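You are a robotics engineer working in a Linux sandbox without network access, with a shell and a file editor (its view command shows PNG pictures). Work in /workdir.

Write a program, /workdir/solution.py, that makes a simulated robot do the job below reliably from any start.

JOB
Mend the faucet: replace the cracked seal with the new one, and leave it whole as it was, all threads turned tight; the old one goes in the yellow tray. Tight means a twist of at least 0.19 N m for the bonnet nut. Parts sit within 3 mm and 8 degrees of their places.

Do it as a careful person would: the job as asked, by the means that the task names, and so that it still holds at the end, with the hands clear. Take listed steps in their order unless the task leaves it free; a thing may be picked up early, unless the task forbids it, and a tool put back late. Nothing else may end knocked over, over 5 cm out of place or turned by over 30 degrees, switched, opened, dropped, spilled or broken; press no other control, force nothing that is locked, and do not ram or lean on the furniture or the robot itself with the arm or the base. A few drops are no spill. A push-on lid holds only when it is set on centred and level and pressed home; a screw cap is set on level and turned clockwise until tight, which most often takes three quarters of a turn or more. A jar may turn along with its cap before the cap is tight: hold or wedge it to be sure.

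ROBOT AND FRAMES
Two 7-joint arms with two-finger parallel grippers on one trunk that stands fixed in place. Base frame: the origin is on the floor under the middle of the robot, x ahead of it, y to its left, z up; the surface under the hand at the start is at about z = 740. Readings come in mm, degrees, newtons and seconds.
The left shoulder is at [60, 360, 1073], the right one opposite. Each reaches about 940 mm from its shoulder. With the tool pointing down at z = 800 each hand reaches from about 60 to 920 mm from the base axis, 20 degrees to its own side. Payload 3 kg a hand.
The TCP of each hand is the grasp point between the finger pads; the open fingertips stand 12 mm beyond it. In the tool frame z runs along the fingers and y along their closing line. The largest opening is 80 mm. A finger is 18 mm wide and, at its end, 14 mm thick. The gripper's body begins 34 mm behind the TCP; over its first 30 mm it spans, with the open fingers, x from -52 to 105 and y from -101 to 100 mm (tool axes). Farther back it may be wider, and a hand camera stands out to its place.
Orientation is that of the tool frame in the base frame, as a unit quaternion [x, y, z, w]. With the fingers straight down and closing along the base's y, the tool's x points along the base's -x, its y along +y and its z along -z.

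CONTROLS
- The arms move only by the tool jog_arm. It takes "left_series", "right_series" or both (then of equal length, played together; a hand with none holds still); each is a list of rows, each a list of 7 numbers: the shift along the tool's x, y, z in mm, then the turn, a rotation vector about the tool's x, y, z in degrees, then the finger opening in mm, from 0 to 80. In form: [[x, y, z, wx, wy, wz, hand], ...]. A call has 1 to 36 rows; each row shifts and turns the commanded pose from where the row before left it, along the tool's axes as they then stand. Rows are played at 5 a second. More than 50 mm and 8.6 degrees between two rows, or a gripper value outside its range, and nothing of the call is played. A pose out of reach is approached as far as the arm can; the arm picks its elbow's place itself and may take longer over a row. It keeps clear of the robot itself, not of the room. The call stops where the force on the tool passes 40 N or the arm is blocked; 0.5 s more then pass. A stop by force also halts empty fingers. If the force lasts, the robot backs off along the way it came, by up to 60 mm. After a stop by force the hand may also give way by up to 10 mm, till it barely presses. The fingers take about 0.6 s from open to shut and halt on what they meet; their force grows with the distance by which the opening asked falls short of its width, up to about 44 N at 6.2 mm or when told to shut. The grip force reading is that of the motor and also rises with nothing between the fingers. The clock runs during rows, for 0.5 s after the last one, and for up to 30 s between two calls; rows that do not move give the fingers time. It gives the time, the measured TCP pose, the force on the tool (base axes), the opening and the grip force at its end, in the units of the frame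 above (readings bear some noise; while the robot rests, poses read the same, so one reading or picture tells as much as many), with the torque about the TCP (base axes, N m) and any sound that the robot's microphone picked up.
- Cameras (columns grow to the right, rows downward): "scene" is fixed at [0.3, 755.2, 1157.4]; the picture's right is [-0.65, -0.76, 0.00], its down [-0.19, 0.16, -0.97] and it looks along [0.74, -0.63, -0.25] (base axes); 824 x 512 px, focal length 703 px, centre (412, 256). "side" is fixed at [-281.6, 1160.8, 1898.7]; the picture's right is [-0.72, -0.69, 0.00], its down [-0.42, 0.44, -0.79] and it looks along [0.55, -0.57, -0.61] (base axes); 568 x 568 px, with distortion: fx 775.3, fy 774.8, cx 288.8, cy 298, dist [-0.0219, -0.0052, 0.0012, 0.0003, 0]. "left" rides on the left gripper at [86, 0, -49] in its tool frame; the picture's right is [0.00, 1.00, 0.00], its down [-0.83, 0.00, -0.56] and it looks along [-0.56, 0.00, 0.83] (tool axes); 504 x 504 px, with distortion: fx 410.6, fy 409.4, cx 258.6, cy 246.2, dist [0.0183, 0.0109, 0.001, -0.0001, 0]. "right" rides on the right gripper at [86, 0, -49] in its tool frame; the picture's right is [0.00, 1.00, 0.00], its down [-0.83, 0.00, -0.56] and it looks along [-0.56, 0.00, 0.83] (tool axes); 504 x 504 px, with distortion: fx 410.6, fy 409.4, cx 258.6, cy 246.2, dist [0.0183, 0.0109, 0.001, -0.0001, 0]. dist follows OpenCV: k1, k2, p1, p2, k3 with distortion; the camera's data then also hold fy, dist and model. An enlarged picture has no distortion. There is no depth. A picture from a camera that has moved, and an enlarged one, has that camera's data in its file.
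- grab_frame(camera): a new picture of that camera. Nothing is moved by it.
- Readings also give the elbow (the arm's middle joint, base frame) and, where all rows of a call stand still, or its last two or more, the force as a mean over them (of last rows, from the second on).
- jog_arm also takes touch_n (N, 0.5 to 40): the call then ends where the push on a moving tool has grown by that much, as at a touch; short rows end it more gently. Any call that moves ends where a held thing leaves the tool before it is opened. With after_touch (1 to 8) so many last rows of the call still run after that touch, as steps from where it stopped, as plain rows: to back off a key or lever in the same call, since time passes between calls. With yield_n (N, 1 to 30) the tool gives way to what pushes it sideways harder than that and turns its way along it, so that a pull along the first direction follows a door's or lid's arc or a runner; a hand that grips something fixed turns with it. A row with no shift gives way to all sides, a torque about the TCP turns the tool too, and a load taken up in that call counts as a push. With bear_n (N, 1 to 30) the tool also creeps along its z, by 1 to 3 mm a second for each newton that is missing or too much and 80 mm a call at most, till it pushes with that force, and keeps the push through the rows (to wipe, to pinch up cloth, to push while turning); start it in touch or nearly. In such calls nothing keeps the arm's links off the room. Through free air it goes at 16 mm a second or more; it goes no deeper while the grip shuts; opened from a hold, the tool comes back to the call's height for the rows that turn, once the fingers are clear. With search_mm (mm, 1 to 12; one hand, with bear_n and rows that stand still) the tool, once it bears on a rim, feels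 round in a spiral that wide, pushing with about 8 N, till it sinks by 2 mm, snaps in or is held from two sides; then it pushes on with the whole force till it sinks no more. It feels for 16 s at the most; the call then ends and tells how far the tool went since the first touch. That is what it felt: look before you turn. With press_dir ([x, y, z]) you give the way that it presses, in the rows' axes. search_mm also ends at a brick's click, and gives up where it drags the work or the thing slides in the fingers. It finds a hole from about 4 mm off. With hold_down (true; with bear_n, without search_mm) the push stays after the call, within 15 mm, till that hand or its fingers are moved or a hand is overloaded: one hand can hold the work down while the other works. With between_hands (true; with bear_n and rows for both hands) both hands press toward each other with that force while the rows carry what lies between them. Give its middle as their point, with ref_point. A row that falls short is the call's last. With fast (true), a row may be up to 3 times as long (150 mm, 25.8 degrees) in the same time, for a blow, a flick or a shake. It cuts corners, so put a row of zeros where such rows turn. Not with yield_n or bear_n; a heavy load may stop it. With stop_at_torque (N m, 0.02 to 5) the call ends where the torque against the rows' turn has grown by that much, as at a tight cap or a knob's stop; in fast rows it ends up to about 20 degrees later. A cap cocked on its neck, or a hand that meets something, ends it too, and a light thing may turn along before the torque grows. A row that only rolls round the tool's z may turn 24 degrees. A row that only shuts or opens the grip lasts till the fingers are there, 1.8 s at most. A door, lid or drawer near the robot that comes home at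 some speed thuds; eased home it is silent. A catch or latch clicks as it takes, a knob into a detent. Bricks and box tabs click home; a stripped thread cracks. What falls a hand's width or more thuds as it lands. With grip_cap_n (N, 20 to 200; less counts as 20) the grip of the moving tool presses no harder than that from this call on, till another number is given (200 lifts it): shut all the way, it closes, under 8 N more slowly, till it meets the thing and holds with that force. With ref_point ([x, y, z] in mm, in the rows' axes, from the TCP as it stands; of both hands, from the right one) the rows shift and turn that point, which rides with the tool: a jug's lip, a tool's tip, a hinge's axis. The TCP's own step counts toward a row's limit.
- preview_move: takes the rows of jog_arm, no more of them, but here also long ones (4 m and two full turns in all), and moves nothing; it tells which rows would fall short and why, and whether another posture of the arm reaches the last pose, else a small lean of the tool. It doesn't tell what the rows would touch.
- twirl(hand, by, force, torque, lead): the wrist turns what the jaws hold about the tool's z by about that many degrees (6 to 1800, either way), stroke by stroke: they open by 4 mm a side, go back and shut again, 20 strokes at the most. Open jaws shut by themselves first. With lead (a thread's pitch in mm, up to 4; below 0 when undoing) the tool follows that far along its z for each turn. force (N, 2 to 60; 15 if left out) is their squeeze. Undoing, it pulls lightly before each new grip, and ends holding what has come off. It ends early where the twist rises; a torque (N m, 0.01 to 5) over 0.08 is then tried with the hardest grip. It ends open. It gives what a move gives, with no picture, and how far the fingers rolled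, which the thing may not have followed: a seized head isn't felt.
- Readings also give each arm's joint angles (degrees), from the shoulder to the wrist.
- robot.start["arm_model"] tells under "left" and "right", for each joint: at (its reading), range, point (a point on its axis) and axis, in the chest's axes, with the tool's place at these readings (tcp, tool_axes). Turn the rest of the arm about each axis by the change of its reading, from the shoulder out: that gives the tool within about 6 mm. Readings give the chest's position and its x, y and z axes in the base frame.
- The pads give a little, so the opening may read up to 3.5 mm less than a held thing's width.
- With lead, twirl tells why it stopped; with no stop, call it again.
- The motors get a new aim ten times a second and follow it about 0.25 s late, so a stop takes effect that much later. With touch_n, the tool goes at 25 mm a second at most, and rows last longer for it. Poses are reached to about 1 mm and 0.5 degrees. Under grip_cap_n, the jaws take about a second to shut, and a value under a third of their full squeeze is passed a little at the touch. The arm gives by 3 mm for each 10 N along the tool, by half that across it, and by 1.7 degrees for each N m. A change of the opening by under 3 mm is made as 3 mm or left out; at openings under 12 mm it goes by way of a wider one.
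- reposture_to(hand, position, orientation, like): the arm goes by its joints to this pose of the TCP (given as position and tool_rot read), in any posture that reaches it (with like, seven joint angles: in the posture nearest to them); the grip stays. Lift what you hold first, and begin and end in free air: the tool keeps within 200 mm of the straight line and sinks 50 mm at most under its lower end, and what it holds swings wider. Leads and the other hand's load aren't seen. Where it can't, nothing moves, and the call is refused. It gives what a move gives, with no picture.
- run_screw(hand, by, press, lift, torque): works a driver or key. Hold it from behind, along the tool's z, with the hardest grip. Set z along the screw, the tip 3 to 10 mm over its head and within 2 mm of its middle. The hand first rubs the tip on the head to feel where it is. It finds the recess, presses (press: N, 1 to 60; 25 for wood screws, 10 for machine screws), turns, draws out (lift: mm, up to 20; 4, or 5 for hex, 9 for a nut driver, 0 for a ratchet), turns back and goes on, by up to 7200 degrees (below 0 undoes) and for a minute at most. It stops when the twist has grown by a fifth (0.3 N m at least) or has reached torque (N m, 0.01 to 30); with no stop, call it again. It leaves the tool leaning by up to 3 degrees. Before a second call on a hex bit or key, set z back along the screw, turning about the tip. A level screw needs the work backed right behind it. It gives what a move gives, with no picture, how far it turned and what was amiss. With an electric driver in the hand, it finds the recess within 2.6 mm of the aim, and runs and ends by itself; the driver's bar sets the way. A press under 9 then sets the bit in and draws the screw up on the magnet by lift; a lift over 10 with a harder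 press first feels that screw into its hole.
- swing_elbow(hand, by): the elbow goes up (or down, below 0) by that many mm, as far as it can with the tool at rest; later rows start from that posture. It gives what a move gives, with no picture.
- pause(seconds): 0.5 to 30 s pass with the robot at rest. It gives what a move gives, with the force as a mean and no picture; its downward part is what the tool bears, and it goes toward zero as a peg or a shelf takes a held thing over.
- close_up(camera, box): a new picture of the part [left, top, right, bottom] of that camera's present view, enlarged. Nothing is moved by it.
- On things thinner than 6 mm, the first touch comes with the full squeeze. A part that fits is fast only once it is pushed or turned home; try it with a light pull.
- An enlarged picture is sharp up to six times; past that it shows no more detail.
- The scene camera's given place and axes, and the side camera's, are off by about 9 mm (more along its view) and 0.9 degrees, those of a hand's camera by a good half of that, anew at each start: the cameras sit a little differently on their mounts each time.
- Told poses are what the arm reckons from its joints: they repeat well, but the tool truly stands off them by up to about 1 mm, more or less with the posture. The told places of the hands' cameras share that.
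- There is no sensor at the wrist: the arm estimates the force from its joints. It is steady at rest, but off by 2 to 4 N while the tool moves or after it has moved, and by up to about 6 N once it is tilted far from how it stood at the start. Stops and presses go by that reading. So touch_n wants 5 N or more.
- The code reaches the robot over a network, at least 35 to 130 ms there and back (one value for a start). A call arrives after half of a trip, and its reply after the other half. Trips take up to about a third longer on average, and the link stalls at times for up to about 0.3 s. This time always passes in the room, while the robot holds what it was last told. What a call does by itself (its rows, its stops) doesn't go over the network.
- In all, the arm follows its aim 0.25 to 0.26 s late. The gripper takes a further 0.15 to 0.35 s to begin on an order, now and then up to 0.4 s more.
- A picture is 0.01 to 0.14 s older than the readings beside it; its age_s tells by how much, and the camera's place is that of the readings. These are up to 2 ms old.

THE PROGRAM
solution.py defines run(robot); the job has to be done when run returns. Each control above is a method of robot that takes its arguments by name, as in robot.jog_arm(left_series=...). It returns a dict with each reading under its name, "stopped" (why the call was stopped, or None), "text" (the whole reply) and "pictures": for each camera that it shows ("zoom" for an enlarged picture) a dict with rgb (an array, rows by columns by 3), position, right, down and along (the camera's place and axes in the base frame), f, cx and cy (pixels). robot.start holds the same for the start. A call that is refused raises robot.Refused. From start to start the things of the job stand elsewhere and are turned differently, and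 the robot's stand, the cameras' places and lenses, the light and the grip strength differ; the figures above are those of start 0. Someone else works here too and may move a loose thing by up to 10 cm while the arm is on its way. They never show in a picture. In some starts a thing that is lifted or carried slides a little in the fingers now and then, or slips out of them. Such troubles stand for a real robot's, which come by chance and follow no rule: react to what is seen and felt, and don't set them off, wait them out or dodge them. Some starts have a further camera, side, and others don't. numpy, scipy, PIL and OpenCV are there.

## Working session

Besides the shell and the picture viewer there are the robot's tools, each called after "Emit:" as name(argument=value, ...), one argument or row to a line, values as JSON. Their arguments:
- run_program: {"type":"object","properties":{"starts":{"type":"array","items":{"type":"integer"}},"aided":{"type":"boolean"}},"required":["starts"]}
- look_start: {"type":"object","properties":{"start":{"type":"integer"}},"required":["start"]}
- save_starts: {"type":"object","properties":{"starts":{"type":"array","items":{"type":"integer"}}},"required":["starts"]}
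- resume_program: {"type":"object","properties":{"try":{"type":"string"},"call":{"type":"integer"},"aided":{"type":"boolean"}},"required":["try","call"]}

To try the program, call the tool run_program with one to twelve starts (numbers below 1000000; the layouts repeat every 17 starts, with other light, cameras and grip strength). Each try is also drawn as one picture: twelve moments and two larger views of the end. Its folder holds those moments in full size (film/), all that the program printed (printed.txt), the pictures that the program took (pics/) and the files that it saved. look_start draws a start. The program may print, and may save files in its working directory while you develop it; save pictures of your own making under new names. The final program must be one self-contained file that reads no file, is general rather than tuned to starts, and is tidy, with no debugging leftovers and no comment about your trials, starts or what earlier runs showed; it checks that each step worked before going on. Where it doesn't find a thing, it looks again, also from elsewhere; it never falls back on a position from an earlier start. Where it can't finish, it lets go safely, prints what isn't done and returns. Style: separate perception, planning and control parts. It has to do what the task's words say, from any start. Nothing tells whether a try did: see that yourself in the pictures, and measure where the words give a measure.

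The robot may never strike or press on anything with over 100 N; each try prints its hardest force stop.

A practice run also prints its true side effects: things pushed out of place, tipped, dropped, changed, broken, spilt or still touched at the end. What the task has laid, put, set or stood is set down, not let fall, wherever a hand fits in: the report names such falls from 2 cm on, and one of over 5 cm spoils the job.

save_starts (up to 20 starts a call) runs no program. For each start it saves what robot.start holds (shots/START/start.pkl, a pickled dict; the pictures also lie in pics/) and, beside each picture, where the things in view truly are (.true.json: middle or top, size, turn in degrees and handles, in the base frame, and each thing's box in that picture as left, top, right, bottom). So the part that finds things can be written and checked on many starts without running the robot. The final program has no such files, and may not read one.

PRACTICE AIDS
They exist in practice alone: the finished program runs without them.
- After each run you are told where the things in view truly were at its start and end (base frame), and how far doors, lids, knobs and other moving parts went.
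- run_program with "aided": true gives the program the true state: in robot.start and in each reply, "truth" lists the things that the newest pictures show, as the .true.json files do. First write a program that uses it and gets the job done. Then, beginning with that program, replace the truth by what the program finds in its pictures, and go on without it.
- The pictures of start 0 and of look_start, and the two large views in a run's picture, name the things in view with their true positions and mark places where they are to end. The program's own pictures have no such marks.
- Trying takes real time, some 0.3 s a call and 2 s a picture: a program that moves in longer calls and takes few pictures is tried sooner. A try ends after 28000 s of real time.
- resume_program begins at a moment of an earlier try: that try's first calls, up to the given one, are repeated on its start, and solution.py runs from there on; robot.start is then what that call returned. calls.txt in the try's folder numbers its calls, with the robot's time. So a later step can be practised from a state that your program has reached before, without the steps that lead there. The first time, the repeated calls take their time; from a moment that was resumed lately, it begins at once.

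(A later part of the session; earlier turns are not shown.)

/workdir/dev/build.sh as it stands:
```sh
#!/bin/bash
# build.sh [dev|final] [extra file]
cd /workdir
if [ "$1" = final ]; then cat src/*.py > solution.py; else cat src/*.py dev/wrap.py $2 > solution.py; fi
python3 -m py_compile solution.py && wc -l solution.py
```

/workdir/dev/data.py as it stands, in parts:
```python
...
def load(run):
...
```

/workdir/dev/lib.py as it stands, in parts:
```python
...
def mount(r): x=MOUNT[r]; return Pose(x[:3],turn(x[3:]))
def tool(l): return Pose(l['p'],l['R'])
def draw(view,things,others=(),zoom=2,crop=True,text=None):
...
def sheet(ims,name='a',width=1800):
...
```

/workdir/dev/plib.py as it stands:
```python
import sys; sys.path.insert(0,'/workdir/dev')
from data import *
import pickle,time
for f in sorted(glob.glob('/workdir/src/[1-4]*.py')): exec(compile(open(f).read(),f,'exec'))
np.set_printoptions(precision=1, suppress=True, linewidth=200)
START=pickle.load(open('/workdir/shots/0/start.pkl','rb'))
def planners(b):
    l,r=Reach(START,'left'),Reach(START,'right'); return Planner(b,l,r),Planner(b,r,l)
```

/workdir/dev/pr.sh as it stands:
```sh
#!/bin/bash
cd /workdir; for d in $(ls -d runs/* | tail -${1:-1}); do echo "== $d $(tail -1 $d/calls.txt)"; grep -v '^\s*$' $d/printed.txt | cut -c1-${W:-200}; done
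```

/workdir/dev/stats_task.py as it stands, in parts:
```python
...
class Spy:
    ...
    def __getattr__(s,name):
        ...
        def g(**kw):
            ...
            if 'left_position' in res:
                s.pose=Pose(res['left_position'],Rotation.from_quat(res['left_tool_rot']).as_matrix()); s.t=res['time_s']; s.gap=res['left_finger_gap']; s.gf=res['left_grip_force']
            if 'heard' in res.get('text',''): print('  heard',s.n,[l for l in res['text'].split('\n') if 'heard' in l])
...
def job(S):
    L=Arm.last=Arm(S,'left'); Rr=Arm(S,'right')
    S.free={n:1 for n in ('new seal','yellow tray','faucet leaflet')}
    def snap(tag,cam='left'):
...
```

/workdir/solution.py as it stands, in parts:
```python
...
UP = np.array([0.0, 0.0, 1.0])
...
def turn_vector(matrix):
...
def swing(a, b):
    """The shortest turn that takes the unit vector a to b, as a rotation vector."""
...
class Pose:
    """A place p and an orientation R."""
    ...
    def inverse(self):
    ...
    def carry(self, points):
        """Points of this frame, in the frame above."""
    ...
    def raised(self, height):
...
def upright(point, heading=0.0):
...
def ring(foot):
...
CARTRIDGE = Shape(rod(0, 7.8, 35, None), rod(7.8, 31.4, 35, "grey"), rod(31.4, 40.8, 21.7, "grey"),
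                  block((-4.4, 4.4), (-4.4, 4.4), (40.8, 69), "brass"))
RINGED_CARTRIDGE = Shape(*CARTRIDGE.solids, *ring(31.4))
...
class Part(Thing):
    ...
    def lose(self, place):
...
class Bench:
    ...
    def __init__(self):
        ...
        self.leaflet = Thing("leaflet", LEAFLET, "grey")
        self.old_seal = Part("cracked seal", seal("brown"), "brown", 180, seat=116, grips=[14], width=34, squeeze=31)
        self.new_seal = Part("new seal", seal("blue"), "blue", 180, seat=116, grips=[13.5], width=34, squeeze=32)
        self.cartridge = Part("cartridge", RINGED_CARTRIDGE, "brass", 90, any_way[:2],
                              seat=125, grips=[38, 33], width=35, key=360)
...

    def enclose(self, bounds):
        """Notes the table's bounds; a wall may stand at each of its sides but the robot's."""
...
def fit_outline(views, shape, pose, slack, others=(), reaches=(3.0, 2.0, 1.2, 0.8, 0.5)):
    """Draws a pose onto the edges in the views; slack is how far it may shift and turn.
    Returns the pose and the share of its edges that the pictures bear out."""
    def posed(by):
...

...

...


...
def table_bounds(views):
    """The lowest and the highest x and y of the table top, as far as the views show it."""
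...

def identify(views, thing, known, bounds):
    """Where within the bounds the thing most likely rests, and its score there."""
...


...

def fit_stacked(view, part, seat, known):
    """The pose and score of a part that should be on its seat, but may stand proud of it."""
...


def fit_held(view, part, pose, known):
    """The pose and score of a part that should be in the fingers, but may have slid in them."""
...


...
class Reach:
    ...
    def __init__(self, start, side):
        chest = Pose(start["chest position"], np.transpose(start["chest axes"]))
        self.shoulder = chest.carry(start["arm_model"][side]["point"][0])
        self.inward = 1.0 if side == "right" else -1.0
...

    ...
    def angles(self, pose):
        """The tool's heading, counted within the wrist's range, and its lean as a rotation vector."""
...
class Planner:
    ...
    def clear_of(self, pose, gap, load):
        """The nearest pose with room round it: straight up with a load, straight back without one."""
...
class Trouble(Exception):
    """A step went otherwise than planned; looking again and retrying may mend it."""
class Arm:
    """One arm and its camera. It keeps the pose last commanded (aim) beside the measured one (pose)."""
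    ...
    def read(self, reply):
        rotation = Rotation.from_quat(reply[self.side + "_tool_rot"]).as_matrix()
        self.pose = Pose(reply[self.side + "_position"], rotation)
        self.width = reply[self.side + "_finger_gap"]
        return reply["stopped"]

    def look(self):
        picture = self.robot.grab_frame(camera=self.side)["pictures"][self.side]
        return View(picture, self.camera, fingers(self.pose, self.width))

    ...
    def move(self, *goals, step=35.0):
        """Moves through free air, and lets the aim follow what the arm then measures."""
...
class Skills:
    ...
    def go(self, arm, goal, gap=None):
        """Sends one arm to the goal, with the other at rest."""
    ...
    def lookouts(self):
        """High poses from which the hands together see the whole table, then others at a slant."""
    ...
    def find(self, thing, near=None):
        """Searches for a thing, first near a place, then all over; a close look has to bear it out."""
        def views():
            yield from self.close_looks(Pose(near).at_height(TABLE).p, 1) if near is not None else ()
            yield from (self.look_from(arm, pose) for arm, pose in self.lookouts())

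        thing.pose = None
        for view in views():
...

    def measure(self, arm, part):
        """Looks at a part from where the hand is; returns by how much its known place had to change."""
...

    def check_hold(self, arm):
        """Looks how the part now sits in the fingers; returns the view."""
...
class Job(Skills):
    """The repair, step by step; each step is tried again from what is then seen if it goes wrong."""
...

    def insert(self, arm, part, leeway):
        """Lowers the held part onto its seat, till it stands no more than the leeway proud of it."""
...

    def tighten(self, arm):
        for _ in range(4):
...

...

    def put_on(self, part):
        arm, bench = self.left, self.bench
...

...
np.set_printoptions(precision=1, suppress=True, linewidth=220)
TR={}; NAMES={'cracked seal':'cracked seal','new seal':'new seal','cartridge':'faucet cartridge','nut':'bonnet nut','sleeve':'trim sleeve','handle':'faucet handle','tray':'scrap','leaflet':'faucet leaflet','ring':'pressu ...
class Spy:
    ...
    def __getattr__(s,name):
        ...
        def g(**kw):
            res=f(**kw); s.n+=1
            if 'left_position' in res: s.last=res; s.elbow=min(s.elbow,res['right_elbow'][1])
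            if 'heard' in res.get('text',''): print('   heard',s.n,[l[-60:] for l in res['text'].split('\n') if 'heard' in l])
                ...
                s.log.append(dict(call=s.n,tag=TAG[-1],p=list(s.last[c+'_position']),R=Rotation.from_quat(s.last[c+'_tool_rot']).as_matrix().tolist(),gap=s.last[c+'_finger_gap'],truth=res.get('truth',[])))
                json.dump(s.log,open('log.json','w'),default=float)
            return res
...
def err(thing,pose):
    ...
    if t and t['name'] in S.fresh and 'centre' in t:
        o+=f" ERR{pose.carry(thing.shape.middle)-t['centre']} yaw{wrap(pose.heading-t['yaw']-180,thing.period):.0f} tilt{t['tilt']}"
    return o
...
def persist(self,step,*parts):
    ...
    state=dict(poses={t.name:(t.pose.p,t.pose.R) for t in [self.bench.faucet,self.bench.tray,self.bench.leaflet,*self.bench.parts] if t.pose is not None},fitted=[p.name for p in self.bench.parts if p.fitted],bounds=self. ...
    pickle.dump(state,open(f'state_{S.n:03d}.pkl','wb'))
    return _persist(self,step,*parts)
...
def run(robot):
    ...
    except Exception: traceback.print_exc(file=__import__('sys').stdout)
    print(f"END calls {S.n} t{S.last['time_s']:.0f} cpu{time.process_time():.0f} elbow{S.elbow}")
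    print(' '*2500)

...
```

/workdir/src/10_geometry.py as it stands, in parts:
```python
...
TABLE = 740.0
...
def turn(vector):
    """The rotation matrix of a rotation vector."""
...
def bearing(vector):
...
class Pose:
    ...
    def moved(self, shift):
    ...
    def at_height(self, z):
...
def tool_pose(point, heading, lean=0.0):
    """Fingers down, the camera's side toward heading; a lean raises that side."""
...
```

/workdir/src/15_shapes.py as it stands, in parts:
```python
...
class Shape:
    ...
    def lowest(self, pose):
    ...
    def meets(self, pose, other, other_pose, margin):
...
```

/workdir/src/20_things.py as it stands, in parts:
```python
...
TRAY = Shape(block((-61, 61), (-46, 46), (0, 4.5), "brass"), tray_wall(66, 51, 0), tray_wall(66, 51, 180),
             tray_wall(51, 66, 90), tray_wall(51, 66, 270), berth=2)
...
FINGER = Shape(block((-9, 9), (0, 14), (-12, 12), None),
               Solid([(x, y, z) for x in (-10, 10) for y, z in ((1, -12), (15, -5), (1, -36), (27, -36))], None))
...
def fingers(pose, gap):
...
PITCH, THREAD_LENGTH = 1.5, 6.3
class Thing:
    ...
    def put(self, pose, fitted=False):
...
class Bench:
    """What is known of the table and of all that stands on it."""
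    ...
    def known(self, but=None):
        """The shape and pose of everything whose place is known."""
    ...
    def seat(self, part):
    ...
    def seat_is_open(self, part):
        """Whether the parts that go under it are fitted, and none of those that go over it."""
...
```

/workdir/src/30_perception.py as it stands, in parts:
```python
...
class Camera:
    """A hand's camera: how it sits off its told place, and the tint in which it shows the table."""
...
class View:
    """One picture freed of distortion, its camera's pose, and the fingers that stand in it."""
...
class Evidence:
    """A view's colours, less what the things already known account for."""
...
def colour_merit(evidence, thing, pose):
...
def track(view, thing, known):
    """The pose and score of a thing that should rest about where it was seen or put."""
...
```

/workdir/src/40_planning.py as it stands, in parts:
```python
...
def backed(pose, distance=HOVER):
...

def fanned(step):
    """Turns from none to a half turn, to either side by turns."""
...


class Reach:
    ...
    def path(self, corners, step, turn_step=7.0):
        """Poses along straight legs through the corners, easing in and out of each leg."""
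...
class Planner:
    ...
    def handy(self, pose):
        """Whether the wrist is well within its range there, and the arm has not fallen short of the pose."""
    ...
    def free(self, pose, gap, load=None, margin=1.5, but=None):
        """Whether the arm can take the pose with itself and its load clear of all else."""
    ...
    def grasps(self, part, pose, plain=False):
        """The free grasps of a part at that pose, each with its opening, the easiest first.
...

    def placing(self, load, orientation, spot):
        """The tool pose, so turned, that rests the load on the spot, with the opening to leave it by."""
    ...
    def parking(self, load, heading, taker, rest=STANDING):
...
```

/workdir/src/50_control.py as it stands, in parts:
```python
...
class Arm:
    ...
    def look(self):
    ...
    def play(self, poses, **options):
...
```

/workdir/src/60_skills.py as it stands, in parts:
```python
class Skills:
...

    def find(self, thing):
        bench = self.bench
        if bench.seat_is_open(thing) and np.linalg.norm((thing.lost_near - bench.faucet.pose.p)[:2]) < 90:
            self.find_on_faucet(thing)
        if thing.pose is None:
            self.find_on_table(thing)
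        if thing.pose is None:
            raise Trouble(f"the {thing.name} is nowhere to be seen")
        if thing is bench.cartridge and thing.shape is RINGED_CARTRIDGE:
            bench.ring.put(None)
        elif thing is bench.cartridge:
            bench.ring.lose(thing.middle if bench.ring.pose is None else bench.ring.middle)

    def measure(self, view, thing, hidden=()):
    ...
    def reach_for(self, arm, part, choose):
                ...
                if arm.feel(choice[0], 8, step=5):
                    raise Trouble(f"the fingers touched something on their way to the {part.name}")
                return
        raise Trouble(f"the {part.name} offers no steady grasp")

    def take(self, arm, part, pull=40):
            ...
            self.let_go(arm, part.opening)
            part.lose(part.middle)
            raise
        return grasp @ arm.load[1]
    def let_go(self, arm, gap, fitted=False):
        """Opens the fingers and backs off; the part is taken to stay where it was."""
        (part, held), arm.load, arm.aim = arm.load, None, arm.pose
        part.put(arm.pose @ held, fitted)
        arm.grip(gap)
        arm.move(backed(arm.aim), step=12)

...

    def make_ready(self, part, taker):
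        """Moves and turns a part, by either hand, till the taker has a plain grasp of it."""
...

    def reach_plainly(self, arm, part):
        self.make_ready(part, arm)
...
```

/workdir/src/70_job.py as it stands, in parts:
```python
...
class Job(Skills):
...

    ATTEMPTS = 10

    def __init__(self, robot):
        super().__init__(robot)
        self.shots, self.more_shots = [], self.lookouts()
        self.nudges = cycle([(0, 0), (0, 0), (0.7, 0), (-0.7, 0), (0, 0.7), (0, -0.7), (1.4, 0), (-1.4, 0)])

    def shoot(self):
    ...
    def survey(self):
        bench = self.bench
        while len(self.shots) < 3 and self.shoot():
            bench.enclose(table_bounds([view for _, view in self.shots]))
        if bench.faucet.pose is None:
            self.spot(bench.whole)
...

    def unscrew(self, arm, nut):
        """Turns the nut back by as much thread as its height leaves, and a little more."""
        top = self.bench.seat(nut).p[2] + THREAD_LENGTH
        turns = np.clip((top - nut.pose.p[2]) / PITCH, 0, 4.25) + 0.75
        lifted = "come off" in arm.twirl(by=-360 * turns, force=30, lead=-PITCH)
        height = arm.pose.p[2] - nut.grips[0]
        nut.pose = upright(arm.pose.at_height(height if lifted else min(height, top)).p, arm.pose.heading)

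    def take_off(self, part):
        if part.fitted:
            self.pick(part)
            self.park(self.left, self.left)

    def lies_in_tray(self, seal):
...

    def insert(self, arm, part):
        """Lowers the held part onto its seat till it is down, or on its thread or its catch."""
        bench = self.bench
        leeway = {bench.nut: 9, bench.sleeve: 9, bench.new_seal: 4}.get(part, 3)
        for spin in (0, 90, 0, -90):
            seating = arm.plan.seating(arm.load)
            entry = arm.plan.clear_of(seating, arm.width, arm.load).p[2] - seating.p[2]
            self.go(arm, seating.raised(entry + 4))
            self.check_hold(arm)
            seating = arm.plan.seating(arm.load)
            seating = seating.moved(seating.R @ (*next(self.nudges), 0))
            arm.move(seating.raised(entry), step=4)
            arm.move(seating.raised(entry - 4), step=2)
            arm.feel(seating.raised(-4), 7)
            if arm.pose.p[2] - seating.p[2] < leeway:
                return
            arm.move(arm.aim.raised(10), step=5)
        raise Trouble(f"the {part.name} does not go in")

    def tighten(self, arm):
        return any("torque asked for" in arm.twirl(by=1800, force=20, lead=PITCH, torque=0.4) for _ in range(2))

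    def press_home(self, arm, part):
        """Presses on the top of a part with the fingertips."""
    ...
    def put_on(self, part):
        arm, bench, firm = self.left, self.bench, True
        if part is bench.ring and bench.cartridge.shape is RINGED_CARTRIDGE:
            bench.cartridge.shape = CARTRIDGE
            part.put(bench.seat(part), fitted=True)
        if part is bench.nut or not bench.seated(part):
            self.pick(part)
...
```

```bash
cd /workdir; cat > dev/ed.py <<'E'
def sub(f,a,b):
    f='/workdir/src/'+f if '/' not in f else f
    import glob; f=glob.glob(f+'*')[0]
    s=open(f).read(); assert s.count(a)==1,(f,a,s.count(a)); open(f,'w').write(s.replace(a,b))
def between(f,a,b,new):
    import glob; f=glob.glob('/workdir/src/'+f+'*')[0]
    s=open(f).read(); i=s.index(a); j=s.index(b,i) if b else len(s); open(f,'w').write(s[:i]+new+s[j:])
E
cd dev; python3 - <<'E'
from ed import *
between('60','    def find(self, thing):','    def measure(','''    def find(self, thing):
        """Searches for a lost thing, first where it is more likely to have ended."""
        searches = [self.find_on_table]
        if self.bench.seat_is_open(thing):
            afar = np.linalg.norm((thing.lost_near - self.bench.faucet.pose.p)[:2]) > 90
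            searches.insert(int(afar), self.find_on_faucet)
        for search in searches:
            search(thing)
            if thing.pose is not None:
                return
        raise Trouble(f"the {thing.name} is nowhere to be seen")

''')
sub('70','''    ATTEMPTS = 10
''','''    ATTEMPTS = 10
    NUDGES = ((0, 0), (0, 0), (0.7, 0), (-0.7, 0), (0, 0.7), (0, -0.7), (1.4, 0), (-1.4, 0))
''')
sub('70','''lookouts()
        self.nudges = cycle([(0, 0), (0, 0), (0.7, 0), (-0.7, 0), (0, 0.7), (0, -0.7), (1.4, 0), (-1.4, 0)])
''','''lookouts()
        self.nudges = {part: cycle(self.NUDGES) for part in self.bench.parts}
''')
sub('70','''        self.nudges = cycle([(0, 0), (0, 0), (0.7, 0), (-0.7, 0), (0, 0.7), (0, -0.7), (1.4, 0), (-1.4, 0)])
''','')
sub('70','''        while len(self.shots) < 3 and self.shoot():
            bench.enclose(table_bounds([view for _, view in self.shots]))
''','''        for _ in range(3 - len(self.shots)):
            self.shoot()
        bench.enclose(table_bounds([view for _, view in self.shots]))
''')
between('70','    def insert(','    def tighten(','''    def insert(self, arm, part):
        """Lowers the held part onto its seat till it is down, or on its thread or its catch.
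        Where it sticks, it is tried a little aside; a cartridge may also be a quarter turn off its pins."""
        bench = self.bench
        leeway = {bench.nut: 9, bench.sleeve: 9, bench.new_seal: 4}.get(part, 3)
        for spin in (-90, 90, -90, 90):
            seating = arm.plan.seating(arm.load)
            entry = arm.plan.clear_of(seating, arm.width, arm.load).p[2] - seating.p[2]
            self.go(arm, seating.raised(entry + 4))
            self.check_hold(arm)
            seating = arm.plan.seating(arm.load) @ Pose((*next(self.nudges[part]), 0))
            arm.move(seating.raised(entry), step=4)
            arm.move(seating.raised(entry - 4), step=2)
            arm.feel(seating.raised(-4), 7)
            if arm.pose.p[2] - seating.p[2] < leeway:
                return
            arm.move(seating.raised(entry), step=5)
            if part is bench.cartridge:
                arm.load = part, arm.load[1] @ upright((0, 0, 0), spin)
        raise Trouble(f"the {part.name} does not go in")

''')
sub('70','''        if part is bench.ring and bench.cartridge.shape is RINGED_CARTRIDGE:
            bench.cartridge.shape = CARTRIDGE
            part.put(bench.seat(part), fitted=True)
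''','''        if part is bench.ring and part.pose is None:
            self.expect_ring()
''')
sub('70','''    def put_on(self, part):''','''    def expect_ring(self):
        """The ring has come along on the cartridge's neck, unless that was seen bare."""
        bench = self.bench
        bench.ring.put(bench.seat(bench.ring), fitted=True)
        if bench.cartridge.shape is CARTRIDGE:
            bench.ring.lose(bench.ring.middle)
            self.find(bench.ring)
        bench.cartridge.shape = CARTRIDGE

    def put_on(self, part):''')
E
cat > wrap.py <<'E'


# ======================= dev wrapper (not part of the solution) =======================
import json, time, traceback, pickle, base64
np.set_printoptions(precision=1, suppress=True, linewidth=220)
TR={}; NAMES={'cracked seal':'cracked seal','new seal':'new seal','cartridge':'faucet cartridge','nut':'bonnet nut','sleeve':'trim sleeve','handle':'faucet handle','tray':'yellow tray','leaflet':'faucet leaflet','ring':'pressure ring'}
STATE=None; HOOK={}
class Spy:
    def __init__(s,robot):
        s.r=robot; s.start=robot.start; s.Refused=robot.Refused; s.n=0; s.log=[]; s.last=robot.start; s.fresh=set(); s.elbow=0
        for t in robot.start.get('truth',[]): TR[t['name']]=t
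    def __getattr__(s,name):
        f=getattr(s.r,name)
        def g(**kw):
            res=f(**kw); s.n+=1; was=s.last
            if 'left_position' in res: s.last=res; s.elbow=min(s.elbow,res['right_elbow'][1])
            if 'heard' in res.get('text',''): print('  ',s.n,[l[-60:] for l in res['text'].split('\n') if 'heard' in l][0])
            if name=='twirl': print('  ',s.n,'twirl',round(kw['by']),'dz %.1f'%(res['left_position'][2]-was['left_position'][2]),res['stopped'],'gap',res['left_finger_gap'],'%.0fs'%(res['time_s']-was['time_s']))
            elif res.get('stopped') and ('as much as was asked' not in res['stopped']): print('   STOPPED',s.n,res['stopped'][:80])
            for t in res.get('truth',[]): TR[t['name']]=t
            if res.get('pictures') and name=='grab_frame':
                c=kw['camera']; s.fresh={t['name'] for t in res.get('truth',[])}
                s.log.append(dict(call=s.n,tag=TAG[-1],p=list(s.last[c+'_position']),R=Rotation.from_quat(s.last[c+'_tool_rot']).as_matrix().tolist(),gap=s.last[c+'_finger_gap'],truth=res.get('truth',[])))
                json.dump(s.log,open('log.json','w'),default=float)
            return res
        return g
TAG=['']
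def v3(v): return '('+' '.join('%.1f'%x for x in v)+')'
def err(thing,pose):
    t=TR.get(NAMES.get(thing.name))
    if pose is None: return 'none'
    o=f'{v3(pose.p)} h{pose.heading:.0f} t{pose.tilt:.1f}'
    if t and t['name'] in S.fresh and 'centre' in t:
        o+=f" E{v3(pose.carry(thing.shape.middle)-t['centre'])}"
        if abs(pose.tilt-t['tilt'])>2: o+=f" tilt{t['tilt']}"
    return o
def logged(name,short):
    f=globals()[name]
    def g(view,thing,*a):
        t0=time.process_time(); pose,score=f(view,thing,*a)
        x=''
        if name=='fit_held': x=f' mv{v3(pose.p-a[0].p)}'
        if name=='fit_stacked': o=JOB.bench.seat(thing).inverse()@pose; x=f' off{v3(o.p)}'
        dt=time.process_time()-t0
        print(f'  {S.n} {short} {thing.name} s{score:.2f} {err(thing,pose)}{x}'+(f' {dt:.0f}s' if dt>3 else ''))
        return pose,score
    globals()[name]=g
for n in (('identify','id'),('track','trk'),('fit_stacked','stk'),('fit_held','held')): logged(*n)
_cal=calibrate
def calibrate(views,*a):
    m,p,s=_cal(views,*a); print(f'  {S.n} cal n{len(views)} {v3(m.p)} {v3(turn_vector(m.R))} F{v3(p.p)} {p.heading:.1f} s{s:.2f}'); return m,p,s
_persist=Job.persist
def PR(p): return None if p is None else (p.p,p.R)
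def UNP(p): return None if p is None else Pose(*p)
def persist(self,step,*parts):
    global JOB; JOB=self
    k=len(TAG)-1; TAG.append(step.__name__+' '+' '.join(getattr(p,'name',None) or p.side for p in parts)); b=self.bench
    if STATE and k<STATE['step']: return
    if STATE and k==STATE['step']:
        b.enclose(STATE['bounds'])
        for t in b.things: t.put(UNP(STATE['poses'].get(t.name)),t.name in STATE['fitted'])
        b.cartridge.shape=CARTRIDGE if STATE['bare'] else RINGED_CARTRIDGE
        for a in self.arms: c=STATE['cams'][a.side]; a.camera.mount=Pose(*c[:2]); a.camera.cast=c[2]; a.gap=STATE['gaps'][a.side]; a.aim=UNP(STATE['aims'][a.side])
        self.busy=getattr(self,STATE['busy'])
    print(f"STEP {TAG[-1]} c{S.n} t{S.last['time_s']:.0f} cpu{time.process_time():.0f}")
    state=dict(poses={t.name:PR(t.pose) for t in b.things},fitted=[p.name for p in b.parts if p.fitted],bounds=b.bounds,cams={a.side:(a.camera.mount.p,a.camera.mount.R,a.camera.cast) for a in self.arms},busy=self.busy.side,step=k,gaps={a.side:a.gap for a in self.arms},aims={a.side:PR(a.aim) for a in self.arms},bare=b.cartridge.shape is CARTRIDGE,start={k:S.start[k] for k in ('arm_model','chest position','chest axes')})
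    if k>5: pickle.dump(state,open(f'state_{S.n:03d}.pkl','wb'))
    if TAG[-1] in HOOK: HOOK[TAG[-1]](self)
    return _persist(self,step,*parts)
Job.persist=persist
_feel=Arm.feel
def feel(self,goal,force,step=3.0):
    a=self.pose; r=_feel(self,goal,force,step)
    print(f'  {S.n} feel {self.side[0]} {v3(a.p-goal.p)}>{v3(self.pose.p-goal.p)} h{self.reach.angles(goal)[0]:.0f} l{np.linalg.norm(swing(-UP,goal.R[:,2])):.0f} w{self.width:.1f}'+(' touch' if r else '')); return r
Arm.feel=feel
_run=run
def run(robot):
    global S
    S=Spy(robot)
    if STATE: S.start={**STATE['start'],**robot.start}
    try: _run(S)
    except Exception: traceback.print_exc(file=__import__('sys').stdout)
    print(f"END calls {S.n} t{S.last['time_s']:.0f} cpu{time.process_time():.0f} elbow{S.elbow}")
    print(' '*2500)
E
cat > resume.sh <<'E'
#!/bin/bash
# resume.sh run call [extra]
cd /workdir; python3 -c "
import base64; print('\nSTATE=pickle.loads(base64.b64decode(%r))'%base64.b64encode(open('runs/$1/state_%03d.pkl'%$2,'rb').read()))" > /tmp/state.py
dev/build.sh dev "/tmp/state.py $3"
E
chmod +x resume.sh; ./build.sh dev; cd ..; python3 -m pyflakes solution.py 2>/dev/null | head
```

```text
1581 solution.py
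```

Emit:
run_program(
  starts=[3,1],
  aided=true,
)

```text
start 3: the program ran to its end; ended at 671 s after 219 calls; force stops 0; side effects: none; picture: runs/041_start3/film.png
truly, at the start (base frame, mm): new seal middle [623.0, -60.0, 744.0], turned -166.0 degrees; faucet handle middle [670.0, 107.0, 936.0], turned -90.0 degrees; trim sleeve middle [670.0, 70.0, 879.0], turned -90.0 degrees; scrap top [808.0, -88.0, 744.0], turned -152.0 degrees
truly, at the end (base frame, mm): new seal middle [670.0, 69.0, 860.0], turned -91.0 degrees; faucet handle middle [670.0, 107.0, 936.0], turned -89.0 degrees; trim sleeve middle [670.0, 70.0, 879.0], turned -91.0 degrees; cracked seal middle [786.0, -101.0, 748.0], turned -173.0 degrees; scrap top [805.0, -87.0, 744.0], turned -152.0 degrees

start 1: the program ran to its end; ended at 424 s after 120 calls; force stops 0; side effects: none; picture: runs/041_start1/film.png
truly, at the start (base frame, mm): new seal middle [757.0, 20.0, 745.0], turned 62.0 degrees; faucet handle middle [670.0, 57.0, 936.0], turned -90.0 degrees; trim sleeve middle [670.0, 20.0, 879.0], turned -90.0 degrees; scrap top [599.0, -276.0, 744.0], turned 130.0 degrees; yellow tray middle [599.0, -276.0, 752.0], turned 130.0 degrees; faucet leaflet middle [906.0, 277.0, 873.0], turned -95.0 degrees
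truly, at the end (base frame, mm): new seal middle [757.0, 20.0, 745.0], turned 62.0 degrees; faucet cartridge middle [420.0, 181.0, 774.0], turned -90.0 degrees; pressure ring middle [420.0, 181.0, 775.0], turned -90.0 degrees; faucet handle middle [510.0, 61.0, 757.0], turned -90.0 degrees; bonnet nut middle [480.0, -120.0, 773.0], turned 26.0 degrees; trim sleeve middle [541.0, 241.0, 780.0], turned -90.0 degrees; cracked seal middle [581.0, -251.0, 748.0], turned 162.0 degrees; scrap top [597.0, -273.0, 744.0], turned 130.0 degrees
```

```bash
cd /workdir; W=130 dev/pr.sh 2 | awk '/^==/{p=0;print} /STEP take_off nut/{p=1} p' | head -120
```

```text
== runs/041_start1 120 423.5 s jog_arm
STEP take_off nut c56 t152 cpu82
  58 stk nut s0.82 (670.1 18.9 844.1) h75 t0.3 E(0.0 -1.2 0.6) off(-0.6 -0.1 0.1)
  60 feel l (0.1 -0.2 35.2)>(0.3 0.0 -0.1) h105 l0 w69.9
   61 twirl -1768 dz 2.3 None gap 70.3 64s
  63 feel l (-0.1 0.0 -16.0)>(-0.1 0.0 -16.0) h275 l1 w46.2 touch
  64 feel l (0.0 0.0 0.0)>(0.0 0.0 0.0) h275 l1 w46.2
Trying again: the nut does not come away
  70 stk nut s0.78 (669.8 19.7 847.7) h96 t0.2 E(-0.1 -0.4 1.2) off(0.2 0.2 3.7)
  72 stk nut s0.84 (669.9 19.3 847.0) h95 t0.2 E(-0.1 -0.8 0.5) off(-0.2 0.1 3.0)
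  74 feel l (-0.1 -0.8 35.4)>(-0.0 0.0 0.2) h95 l0 w69.9
   75 twirl -1072 dz 8.2 it has come off its thread and is still held gap 46.2 68s
  77 feel l (0.0 0.0 -16.5)>(-0.2 -0.2 0.6) h266 l1 w46.2
  78 held nut s0.85 (669.0 19.7 871.9) h-94 t0.1 E(0.0 -0.4 0.4) mv(-0.3 0.2 -0.1)
  81 held nut s0.82 (480.1 -120.7 764.6) h-139 t0.2 E(0.2 -0.6 0.1) mv(0.4 -0.1 0.1)
  83 feel l (0.1 -0.1 15.2)>(0.3 -0.3 5.4) h221 l1 w46.2 touch
  86 trk nut s0.73 (480.0 -120.6 739.9) h-139 t0.1 E(-0.1 -0.5 -0.6)
STEP take_off cartridge c86 t333 cpu88
  88 stk cartridge s0.72 (670.3 19.3 864.6) h95 t1.4 E(-0.5 -1.1 0.1) off(-0.2 -0.3 -0.4)
  90 feel l (-1.0 -0.3 36.3)>(-0.2 -0.6 0.1) h95 l0 w57.4
  92 feel l (-0.2 -0.6 -15.6)>(-0.5 -0.5 0.3) h95 l0 w33.7
  93 held cartridge s0.81 (669.4 19.6 881.2) h92 t0.6 E(0.0 -0.6 0.7) mv(-0.6 0.2 0.4)
  95 held cartridge s0.79 (419.7 179.4 765.2) h91 t0.2 E(-0.3 -0.7 0.7) mv(-0.1 -0.2 0.4)
  97 feel l (-0.3 -0.1 15.1)>(0.2 0.2 5.7) h95 l0 w33.7 touch
  100 trk cartridge s0.47 (419.9 180.2 739.8) h91 t0.2 E(-0.1 -0.9 0.3)
STEP discard cracked seal c100 t361 cpu92
  102 stk cracked seal s0.84 (669.8 19.3 855.8) h90 t0.6 E(-0.2 -0.7 0.4) off(-0.2 0.2 -0.2)
  104 feel l (-0.7 -0.5 35.1)>(0.0 -0.2 0.1) h90 l0 w56.6
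  106 feel l (0.0 -0.2 -15.9)>(-0.1 0.3 0.5) h90 l0 w33.7
  107 held cracked seal s0.79 (669.7 18.8 872.3) h89 t0.1 E(-0.3 -1.1 -0.1) mv(0.0 -1.0 0.0)
  110 trk tray s0.31 (598.8 -275.9 740.6) h130 t0.2 E(-0.2 0.1 0.1)
  112 held cracked seal s0.72 (582.4 -255.8 773.8) h-18 t14.5 E(-0.8 -0.6 -0.8) mv(0.6 -0.7 -0.2)
  114 feel l (0.9 0.6 15.6)>(0.7 -0.7 2.8) h-10 l15 w33.3
  117 trk cracked seal s0.68 (581.3 -252.0 744.7) h-18 t0.0 E(0.4 -1.0 1.3)
  119 trk tray s0.33 (600.1 -275.1 740.8) h130 t0.2 E(3.1 -2.2 0.3)
  119 trk cracked seal s0.61 (581.4 -251.6 744.5) h-18 t0.1 E(0.5 -0.6 1.1)
STEP put_on new seal c119 t396 cpu99
Trying again: neither hand can get hold of the new seal
Trying again: neither hand can get hold of the new seal
Trying again: neither hand can get hold of the new seal
Trying again: neither hand can get hold of the new seal
Trying again: neither hand can get hold of the new seal
Trying again: neither hand can get hold of the new seal
Trying again: neither hand can get hold of the new seal
Trying again: neither hand can get hold of the new seal
Trying again: neither hand can get hold of the new seal
Stopped: neither hand can get hold of the new seal. Not done: put on the new seal, put on the cartridge, put on the ring, put on t
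END calls 120 t424 cpu120 elbow-359.1
== runs/041_start3 219 671.3 s jog_arm
STEP take_off nut c56 t149 cpu81
  58 stk nut s0.78 (669.4 70.3 844.2) h75 t0.1 E(-0.6 0.2 0.7) off(-0.5 -0.2 0.2)
  60 feel l (-0.3 0.6 35.5)>(0.0 0.1 -0.1) h105 l0 w70.2
   61 twirl -1730 dz 4.6 None gap 70.2 74s
  63 feel l (0.0 0.0 -16.0)>(0.0 0.0 -16.0) h276 l1 w46.4 touch
  64 feel l (0.0 0.0 0.0)>(0.0 0.0 0.0) h276 l1 w46.4
Trying again: the nut does not come away
  70 stk nut s0.81 (669.1 71.0 848.4) h95 t0.1 E(-0.8 1.0 0.9) off(0.3 0.1 4.4)
  72 stk nut s0.81 (669.2 70.5 847.9) h95 t0.1 E(-0.7 0.5 0.4) off(-0.2 0.0 3.9)
  74 feel l (-0.2 -0.1 35.3)>(-0.1 0.2 -0.0) h95 l0 w69.9
   75 twirl -839 dz 6.9 it has come off its thread and is still held gap 46.4 51s
  77 feel l (-0.1 0.0 -16.1)>(0.1 -0.2 0.5) h275 l1 w46.4
  78 held nut s0.85 (668.6 70.4 871.3) h-85 t0.3 E(-1.5 0.6 -0.2) mv(-0.7 -0.6 0.0)
  81 held nut s0.82 (480.1 -66.5 765.2) h-129 t0.1 E(-0.9 1.5 0.7) mv(-0.5 -0.2 0.1)
  83 feel l (0.2 -0.3 14.6)>(0.4 -0.4 5.2) h230 l1 w46.4 touch
  86 trk nut s0.71 (481.0 -65.0 740.2) h-129 t0.0 E(-1.0 1.0 -0.3)
STEP take_off cartridge c86 t322 cpu87
  88 stk cartridge s0.78 (669.4 71.0 865.3) h90 t1.0 E(-0.6 0.4 0.8) off(0.2 -0.1 0.3)
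  90 feel l (-0.1 0.4 34.6)>(-0.3 0.1 -0.1) h90 l0 w57.4
  92 feel l (-0.3 0.2 -16.0)>(-0.1 0.5 0.2) h90 l0 w34.2
  93 held cartridge s0.78 (669.5 71.2 881.7) h91 t0.6 E(-0.6 0.9 0.2) mv(-0.1 -0.2 0.1)
  95 held cartridge s0.75 (420.1 235.2 764.7) h90 t0.1 E(-1.0 0.2 1.2) mv(-0.6 0.2 0.2)
  97 feel l (-0.8 0.2 14.7)>(0.2 0.4 5.8) h90 l0 w34.2 touch
  100 trk cartridge s0.62 (420.2 235.0 740.2) h90 t0.2 E(-0.7 -0.1 0.7)
STEP discard cracked seal c100 t349 cpu91
  102 stk cracked seal s0.87 (669.3 70.7 856.2) h90 t0.1 E(-0.7 0.7 0.8) off(-0.1 -0.0 0.2)
  104 feel l (0.6 0.6 34.7)>(0.4 0.2 -0.5) h90 l0 w57.1
  106 feel l (0.6 0.7 -16.5)>(0.7 0.6 0.6) h90 l0 w33.9
  107 held cracked seal s0.85 (669.7 70.1 872.9) h90 t0.5 E(-0.3 0.2 0.5) mv(0.1 -1.0 -0.4)
  110 trk tray s0.27 (806.7 -88.1 739.8) h28 t0.1 E(-1.3 -0.1 -0.7)
  112 held cracked seal s0.87 (785.5 -101.1 781.1) h7 t39.4 E(-0.4 0.5 -0.4) mv(0.2 -0.7 0.2)
  114 feel l (0.0 0.2 14.7)>(0.9 -0.7 3.4) h7 l40 w33.9
  117 trk cracked seal s0.62 (785.9 -99.7 744.5) h7 t0.0 E(-0.1 1.3 1.1)
  119 trk tray s0.38 (806.1 -88.2 740.0) h28 t0.5 E(1.1 -1.3 -0.5)
  119 trk cracked seal s0.67 (785.4 -99.6 744.2) h7 t0.0 E(-0.6 1.4 0.8)
STEP put_on new seal c119 t385 cpu98
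  121 trk new seal s0.80 (621.6 -59.5 739.8) h14 t0.1 E(-1.4 0.5 0.4)
  123 trk new seal s0.80 (621.9 -59.8 740.2) h14 t0.2 E(-1.1 0.2 0.8)
  125 feel l (0.1 0.7 34.6)>(0.2 0.6 -0.4) h14 l0 w55.7
  127 feel l (0.2 0.6 -16.4)>(0.2 0.7 -1.1) h14 l0 w33.3
  128 held new seal s0.89 (620.9 -59.7 754.8) h13 t0.6 E(-2.1 0.3 -0.6) mv(-1.0 0.1 -0.8)
  130 held new seal s0.89 (669.8 70.9 883.4) h90 t0.2 E(-0.2 -1.1 -1.0) mv(-0.3 -0.1 0.0)
  133 feel l (0.2 0.4 23.4)>(0.1 -1.5 2.5) h90 l1 w33.9
  137 stk new seal s0.94 (669.1 70.1 856.3) h89 t0.3 E(-0.9 1.1 0.9) off(-0.1 0.6 0.3)
STEP put_on cartridge c137 t417 cpu103
  139 trk cartridge s0.62 (420.1 235.2 740.2) h90 t0.3 E(-0.8 0.1 0.7)
  141 trk cartridge s0.62 (420.4 235.3 740.2) h90 t0.3 E(-0.6 0.1 0.7)
  143 feel l (-0.3 -0.6 34.9)>(-0.0 -0.4 -0.5) h90 l0 w55.7
  145 feel l (0.1 -0.4 -16.4)>(0.1 -0.1 -0.1) h90 l0 w34.2
  146 held cartridge s0.78 (420.2 235.7 757.2) h90 t0.4 E(-0.8 0.5 0.7) mv(-0.3 0.2 0.6)
  148 held cartridge s0.79 (669.8 69.5 886.1) h90 t0.6 E(-0.6 0.4 0.6) mv(-0.0 0.0 -0.3)
  151 feel l (0.2 0.7 15.6)>(0.3 0.4 4.8) h90 l0 w34.2 touch
  155 stk cartridge s0.81 (669.8 70.6 865.2) h91 t0.6 E(-0.1 0.2 0.7) off(0.3 -0.2 0.2)
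STEP put_on ring c155 t444 cpu108
  157 stk ring s0.89 (670.0 70.4 896.4) h91 t0.4 E(0.0 0.4 0.6) off(0.2 -0.4 0.0)
STEP put_on nut c157 t446 cpu109
  159 trk nut s0.72 (480.9 -66.1 740.3) h-130 t0.1 E(-1.1 -0.1 -0.2)
  161 trk nut s0.74 (481.0 -65.8 740.0) h-130 t0.1 E(-1.0 0.2 -0.5)
  163 feel l (-0.6 0.2 35.4)>(-0.3 0.1 -0.4) h80 l0 w70.2
  165 feel l (-0.2 -0.1 -16.1)>(0.1 0.2 -0.3) h80 l0 w46.4
  166 held nut s0.80 (480.6 -65.5 756.3) h-129 t0.1 E(-0.4 0.4 0.8) mv(-0.6 0.2 0.2)
  168 held nut s0.84 (669.8 69.5 947.9) h-120 t0.3 E(-0.2 0.4 0.4) mv(0.4 -0.1 -0.3)
  171 feel l (0.1 0.2 99.4)>(-0.1 -0.2 10.3) h90 l0 w46.4 touch
   172 twirl 1800 dz -4.2 None gap 70.2 66s
   173 twirl 1800 dz -0.9 the twist at the wrist rose to the torque asked for gap 70.2 48s
  177 stk nut s0.83 (669.4 70.4 844.0) h-62 t0.1 E(-0.5 0.4 0.5) off(0.2 0.2 -0.0)
STEP put_on sleeve c177 t594 cpu113
  179 trk sleeve s0.65 (539.9 295.0 740.0) h87 t0.2 E(-1.0 0.1 0.1)
  181 trk sleeve s0.65 (540.1 295.0 740.0) h88 t0.2 E(-0.8 0.1 0.2)
  183 feel l (-0.4 -0.4 35.2)>(-0.3 -0.7 -0.0) h90 l0 w78.3
  185 feel l (-0.1 -0.3 -16.0)>(-0.3 0.3 0.3) h90 l0 w55.4
```

```bash
cd /workdir; W=130 dev/pr.sh 1 | tail -26 | grep -v trk; grep -rho "the commanded pose now li[^\"\\]*" runs/0[012]*/printed.txt runs/0[012]*/*.json 2>/dev/null | sort | uniq -c | head -3
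cd dev; python3 - <<'E'
from ed import *
between('70','    def unscrew(','    def take_off(','''    def unscrew(self, arm, nut):
        """Turns the nut back till it comes off, or till the hand has followed the whole thread and more."""
        top = self.bench.seat(nut).p[2] + THREAD_LENGTH
        for _ in range(5):
            turns = (top + nut.grips[0] - arm.pose.p[2]) / PITCH + 1
            if turns < 0.3:
                break
            if "come off" in arm.twirl(by=-360 * min(turns, 5), force=30, lead=-PITCH):
                top = arm.pose.p[2] - nut.grips[0]
                break
        nut.pose = upright(arm.pose.at_height(top).p, arm.pose.heading)

''')
sub('70','for _ in range(2))\n\n    def press','for _ in range(5))\n\n    def press')
sub('60','''        """Opens the fingers and backs off; the part is taken to stay where it was."""
        (part, held), arm.load, arm.aim = arm.load, None, arm.pose
        part.put(arm.pose @ held, fitted)
        arm.grip(gap)
''','''        """Stops pressing, opens the fingers and backs off; the part is taken to stay where it was."""
        (part, held), arm.load = arm.load, None
        part.put(arm.pose @ held, fitted)
        arm.play([arm.pose.raised(0.5)])
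        arm.grip(gap)
''')
E
cat > x_hose.py <<'E'

def probe(job):
    b=job.bench; arm=job.left; F=b.faucet.pose
    goal=tool_pose(F.carry((28,-120,15.5)),0,15)
    job.go(arm,goal.raised(40),0); arm.grip(0)
    arm.feel(goal,6,step=1.5); print(S.last['text']); arm.look()
    arm.move(goal.raised(40))
    raise Trouble('probe over')
HOOK['put_on new seal']=probe
E
./resume.sh 041_start1 119 dev/x_hose.py
```

```text
  177 stk nut s0.83 (669.4 70.4 844.0) h-62 t0.1 E(-0.5 0.4 0.5) off(0.2 0.2 -0.0)
STEP put_on sleeve c177 t594 cpu113
  183 feel l (-0.4 -0.4 35.2)>(-0.3 -0.7 -0.0) h90 l0 w78.3
  185 feel l (-0.1 -0.3 -16.0)>(-0.3 0.3 0.3) h90 l0 w55.4
  186 held sleeve s0.75 (539.5 295.5 756.5) h87 t0.2 E(-0.5 -0.3 -0.3) mv(-0.6 -0.5 0.2)
  188 held sleeve s0.72 (669.1 69.3 947.3) h88 t0.1 E(-1.0 0.4 -0.6) mv(0.1 0.2 -0.2)
  191 feel l (0.1 0.7 103.6)>(0.3 0.3 5.0) h90 l0 w55.4 touch
   195 heard: snap
  195 feel l (-0.5 0.4 27.9)>(0.6 -0.3 19.1) h90 l0 w30.2 touch
  198 stk sleeve s0.83 (669.3 70.3 838.1) h90 t0.2 E(-0.7 0.4 -0.7) off(0.1 0.3 0.1)
STEP put_on handle c198 t633 cpu118
  204 feel l (-0.3 -0.0 34.9)>(-0.2 -0.3 -0.1) h90 l0 w61.2
  206 feel l (-0.2 -0.2 -16.0)>(-0.1 -0.3 0.2) h90 l0 w39.7
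  207 held handle s0.85 (510.1 78.8 756.0) h90 t0.4 E(-0.8 1.0 -0.2) mv(-0.4 -0.6 0.3)
  209 held handle s0.81 (669.0 69.1 948.6) h90 t0.4 E(-0.0 1.2 -0.5) mv(0.2 0.1 -0.5)
  212 feel l (-0.1 0.1 24.1)>(0.7 0.2 3.7) h90 l0 w39.7 touch
  216 stk handle s0.81 (670.0 70.4 920.5) h91 t3.6 E(-0.3 0.5 0.2) off(0.4 -0.4 0.1)
STEP discard cracked seal c216 t662 cpu123
The faucet is mended.
END calls 219 t671 cpu125 elbow-360.0
      7 the commanded pose now lies on the row's line, as far along as the tool got
      1 the commanded pose now lies on the row's line, as far along as the tool got ['stops so far: 4, the hardest at 43 N']
     55 the commanded pose now lies on the row's line, as far along as the tool got []
1597 solution.py
```

Emit:
resume_program(
  try="041_start1",
  call=119,
  aided=true,
)

```text
start 1: the program ran to its end; ended at 430 s after 7 calls; force stops 0; side effects: none; picture: runs/042_start1/film.png
truly, at the start (base frame, mm): new seal middle [757.0, 20.0, 745.0], turned 62.0 degrees; faucet handle middle [670.0, 57.0, 936.0], turned -90.0 degrees; trim sleeve middle [670.0, 20.0, 879.0], turned -90.0 degrees; scrap top [599.0, -276.0, 744.0], turned 130.0 degrees; yellow tray middle [599.0, -276.0, 752.0], turned 130.0 degrees; faucet leaflet middle [906.0, 277.0, 873.0], turned -95.0 degrees
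truly, at the end (base frame, mm): new seal middle [757.0, 20.0, 745.0], turned 62.0 degrees; faucet cartridge middle [420.0, 181.0, 774.0], turned -90.0 degrees; pressure ring middle [420.0, 181.0, 775.0], turned -90.0 degrees; faucet handle middle [510.0, 61.0, 757.0], turned -90.0 degrees; bonnet nut middle [480.0, -120.0, 773.0], turned 26.0 degrees; trim sleeve middle [541.0, 241.0, 780.0], turned -90.0 degrees; cracked seal middle [581.0, -251.0, 748.0], turned 162.0 degrees; scrap top [597.0, -273.0, 744.0], turned 130.0 degrees
```

```bash
cd /workdir; W=330 dev/pr.sh 1 | head -12;  python3 vw.py v/a.png 3 1 $(ls $(ls -d runs/* | tail -1)/pics/*.png | tail -1)
```

```text
== runs/042_start1 126 430.1 s jog_arm
STEP put_on new seal c0 t396 cpu2
  4 feel l (-1.6 -0.0 39.4)>(-0.4 -0.0 10.3) h0 l15 w0.0 touch
time_s: 421.9
left_position: [789.4, 46.4, 765.8]
left_tool_rot: [0.992, -0.001, 0.127, -0.002]
left_ft_force: [-0.1, -0.2, -0.9]
left_torque: [0.12, -0.14, 0.11]
left_finger_gap: 0.0
left_grip_force: 33.4
left_joint angles: [18.8, 63.8, 7.3, 67.8, -20.3, 36.5, -143.7]
left_elbow: [358.9, 247.1, 1139.1]
```

```bash
cd /workdir/dev; python3 - <<'E'
from ed import *
sub('40','''    def placing(self, load''','''    def shoving(self, part):
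        """A straight push with one finger that brings a hemmed-in part to where it can be grasped:
        the tool's first pose, the opening, the tool's last pose, and the part's."""
        for length, way in product((45, 60, 80, 110), self.bench.faucet.pose.heading + fanned(30)):
            ahead = turn(UP * way)[:, 0]
            slide = [part.pose.moved(ahead * distance) for distance in np.linspace(10, length, 6)]
            if (any(part.shape.meets(pose, *obstacle, -1) for pose in slide for obstacle in self.bench.known(but=part))
                    or not all(any(self.grasps(part, slide[-1].moved(ahead * more))) for more in (0, -6))):
                continue
            rear = part.middle + ahead * ((part.pose.carry(part.shape.corners) - part.middle) @ ahead).min()
            for lean, spin, side in product((0, 10, 18), (0, 180, 90, -90), (1, -1)):
                first, last = (fingertip_at(rear + ahead * (distance - 11.5), way + spin, slant, side)
                               for distance, slant in ((0, 0), (length + 2.5, lean)))
                poses = [backed(first), first, *self.reach.path([first, last], 12), backed(last)]
                if self.handy(first) and all(self.free(pose, 80, but=part) for pose in poses):
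                    return first, 80, last, slide[-1]
        return None

    def placing(self, load''')
sub('40','''def fanned(step):''','''def fingertip_at(point, heading, lean, side):
    """The pose of the wide open hand that has one fingertip just clear of the table at that point."""
    pose = tool_pose(point, heading, lean) @ Pose((0, -47 * side, -12))
    return pose.raised(TABLE + 1.6 - FINGER.lowest(pose))


def fanned(step):''')
sub('60','''on their way to the {part.name}")
                return
''','''on their way to the {part.name}")
                return choice
''')
between('60','    def make_ready(','    def reach_plainly(','''    def shove(self, part):
        """Pushes a hemmed-in part out with one finger."""
        arm = next((arm for arm in self.arms if not part.fitted and arm.plan.shoving(part)), None)
        if arm is None:
            place = part.middle
            part.lose(place)
            raise Trouble(f"neither hand can get at the {part.name}")
        _, _, last, part.pose = self.reach_for(arm, part, lambda: arm.plan.shoving(part))
        arm.feel(last, 12)
        arm.move(backed(arm.aim), step=12)
        self.measure(arm.look(), part)

    def make_ready(self, part, taker):
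        """Moves and turns a part, by either hand, till the taker has a plain grasp of it."""
        def choose():
            return next(((grasp, gap) for grasp, gap in arm.plan.grasps(part, part.pose) if arm.plan.parking(
                (part, grasp.inverse() @ part.pose), grasp.heading, taker.plan, rest)), None)

        for _ in range(5):
            if any(taker.plan.grasps(part, part.pose, plain=True)):
                return
            for rest, arm in product(part.rests, self.arms):
                if choose():
                    self.reach_for(arm, part, choose)
                    self.take(arm, part)
                    self.park(arm, taker, rest)
                    break
            else:
                self.shove(part)
        raise Trouble(f"the {part.name} does not come to stand within reach")

''')
sub('60','''            place = part.middle
            part.lose(place)
''','''            part.lose(part.middle)
''')
E
cat >> plib.py <<'E'
def restore(run,call):
    st=pickle.load(open(f'/workdir/runs/{run}/state_{call:03d}.pkl','rb')); b=Bench(); b.enclose(st['bounds'])
    for t in b.things:
        p=st['poses'].get(t.name); t.put(None if p is None else Pose(*p),t.name in st['fitted'])
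    cams={}
    for s,c in st['cams'].items(): cams[s]=Camera(); cams[s].mount=Pose(*c[:2]); cams[s].cast=c[2]
    return b,cams
def desc(g): return f"{g.p} h{bearing(turn(-swing(-UP,g.R[:,2]))@g.R[:,0]):.0f} l{np.linalg.norm(swing(-UP,g.R[:,2]))*np.sign(g.R[2,0]):.0f}"
E
cat > t_p.py <<'E'
from plib import *
b,_=restore('041_start1',119); L,R=planners(b)
for P in (L,R):
    t=time.time(); c=P.shoving(b.new_seal); print(time.time()-t)
    if c: print(desc(c[0]),desc(c[2]),c[3].p,[(desc(g),gap) for g,gap in P.grasps(b.new_seal,c[3])][:5])
for u in range(120,200,10):
    p=b.new_seal.pose.moved((u-87,0,0)); print(u,[[(desc(g)[20:],gap) for g,gap in P.grasps(b.new_seal,p)][:6] for P in (L,R)])
E
python3 t_p.py
cat > t_l.py <<'E'
from lib import *
from plib import restore
ims=[]
for run in ('041_start1','041_start3'):
    L=load('/workdir/runs/'+run); b,cams=restore(run,119)
    for c in (110,119):
        l=[l for l in L if l['call']==c][0]; v=View(l['pic'],cams['left'],fingers(tool(l),l['gap']))
        p,s=track(v,b.tray,[]); m=colour_merit([Evidence(v,[])],b.tray,p); print(s/m,m)
        ims.append(draw(v,[(TRAY,p)],zoom=1.5))
sheet(ims)
E
python3 t_l.py
```

```text
0.4994540214538574
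0.33489179611206055
120 [[], []]
130 [[], []]
140 [[], []]
150 [[], []]
160 [[], []]
170 [[], []]
180 [[], []]
190 [[], []]
0.40091925485180524 0.7790125826497871
0.46932694386225693 0.6684979503878996
0.4269651063058887 0.4185718635731449
0.47529906200718935 0.7952075803629953
```

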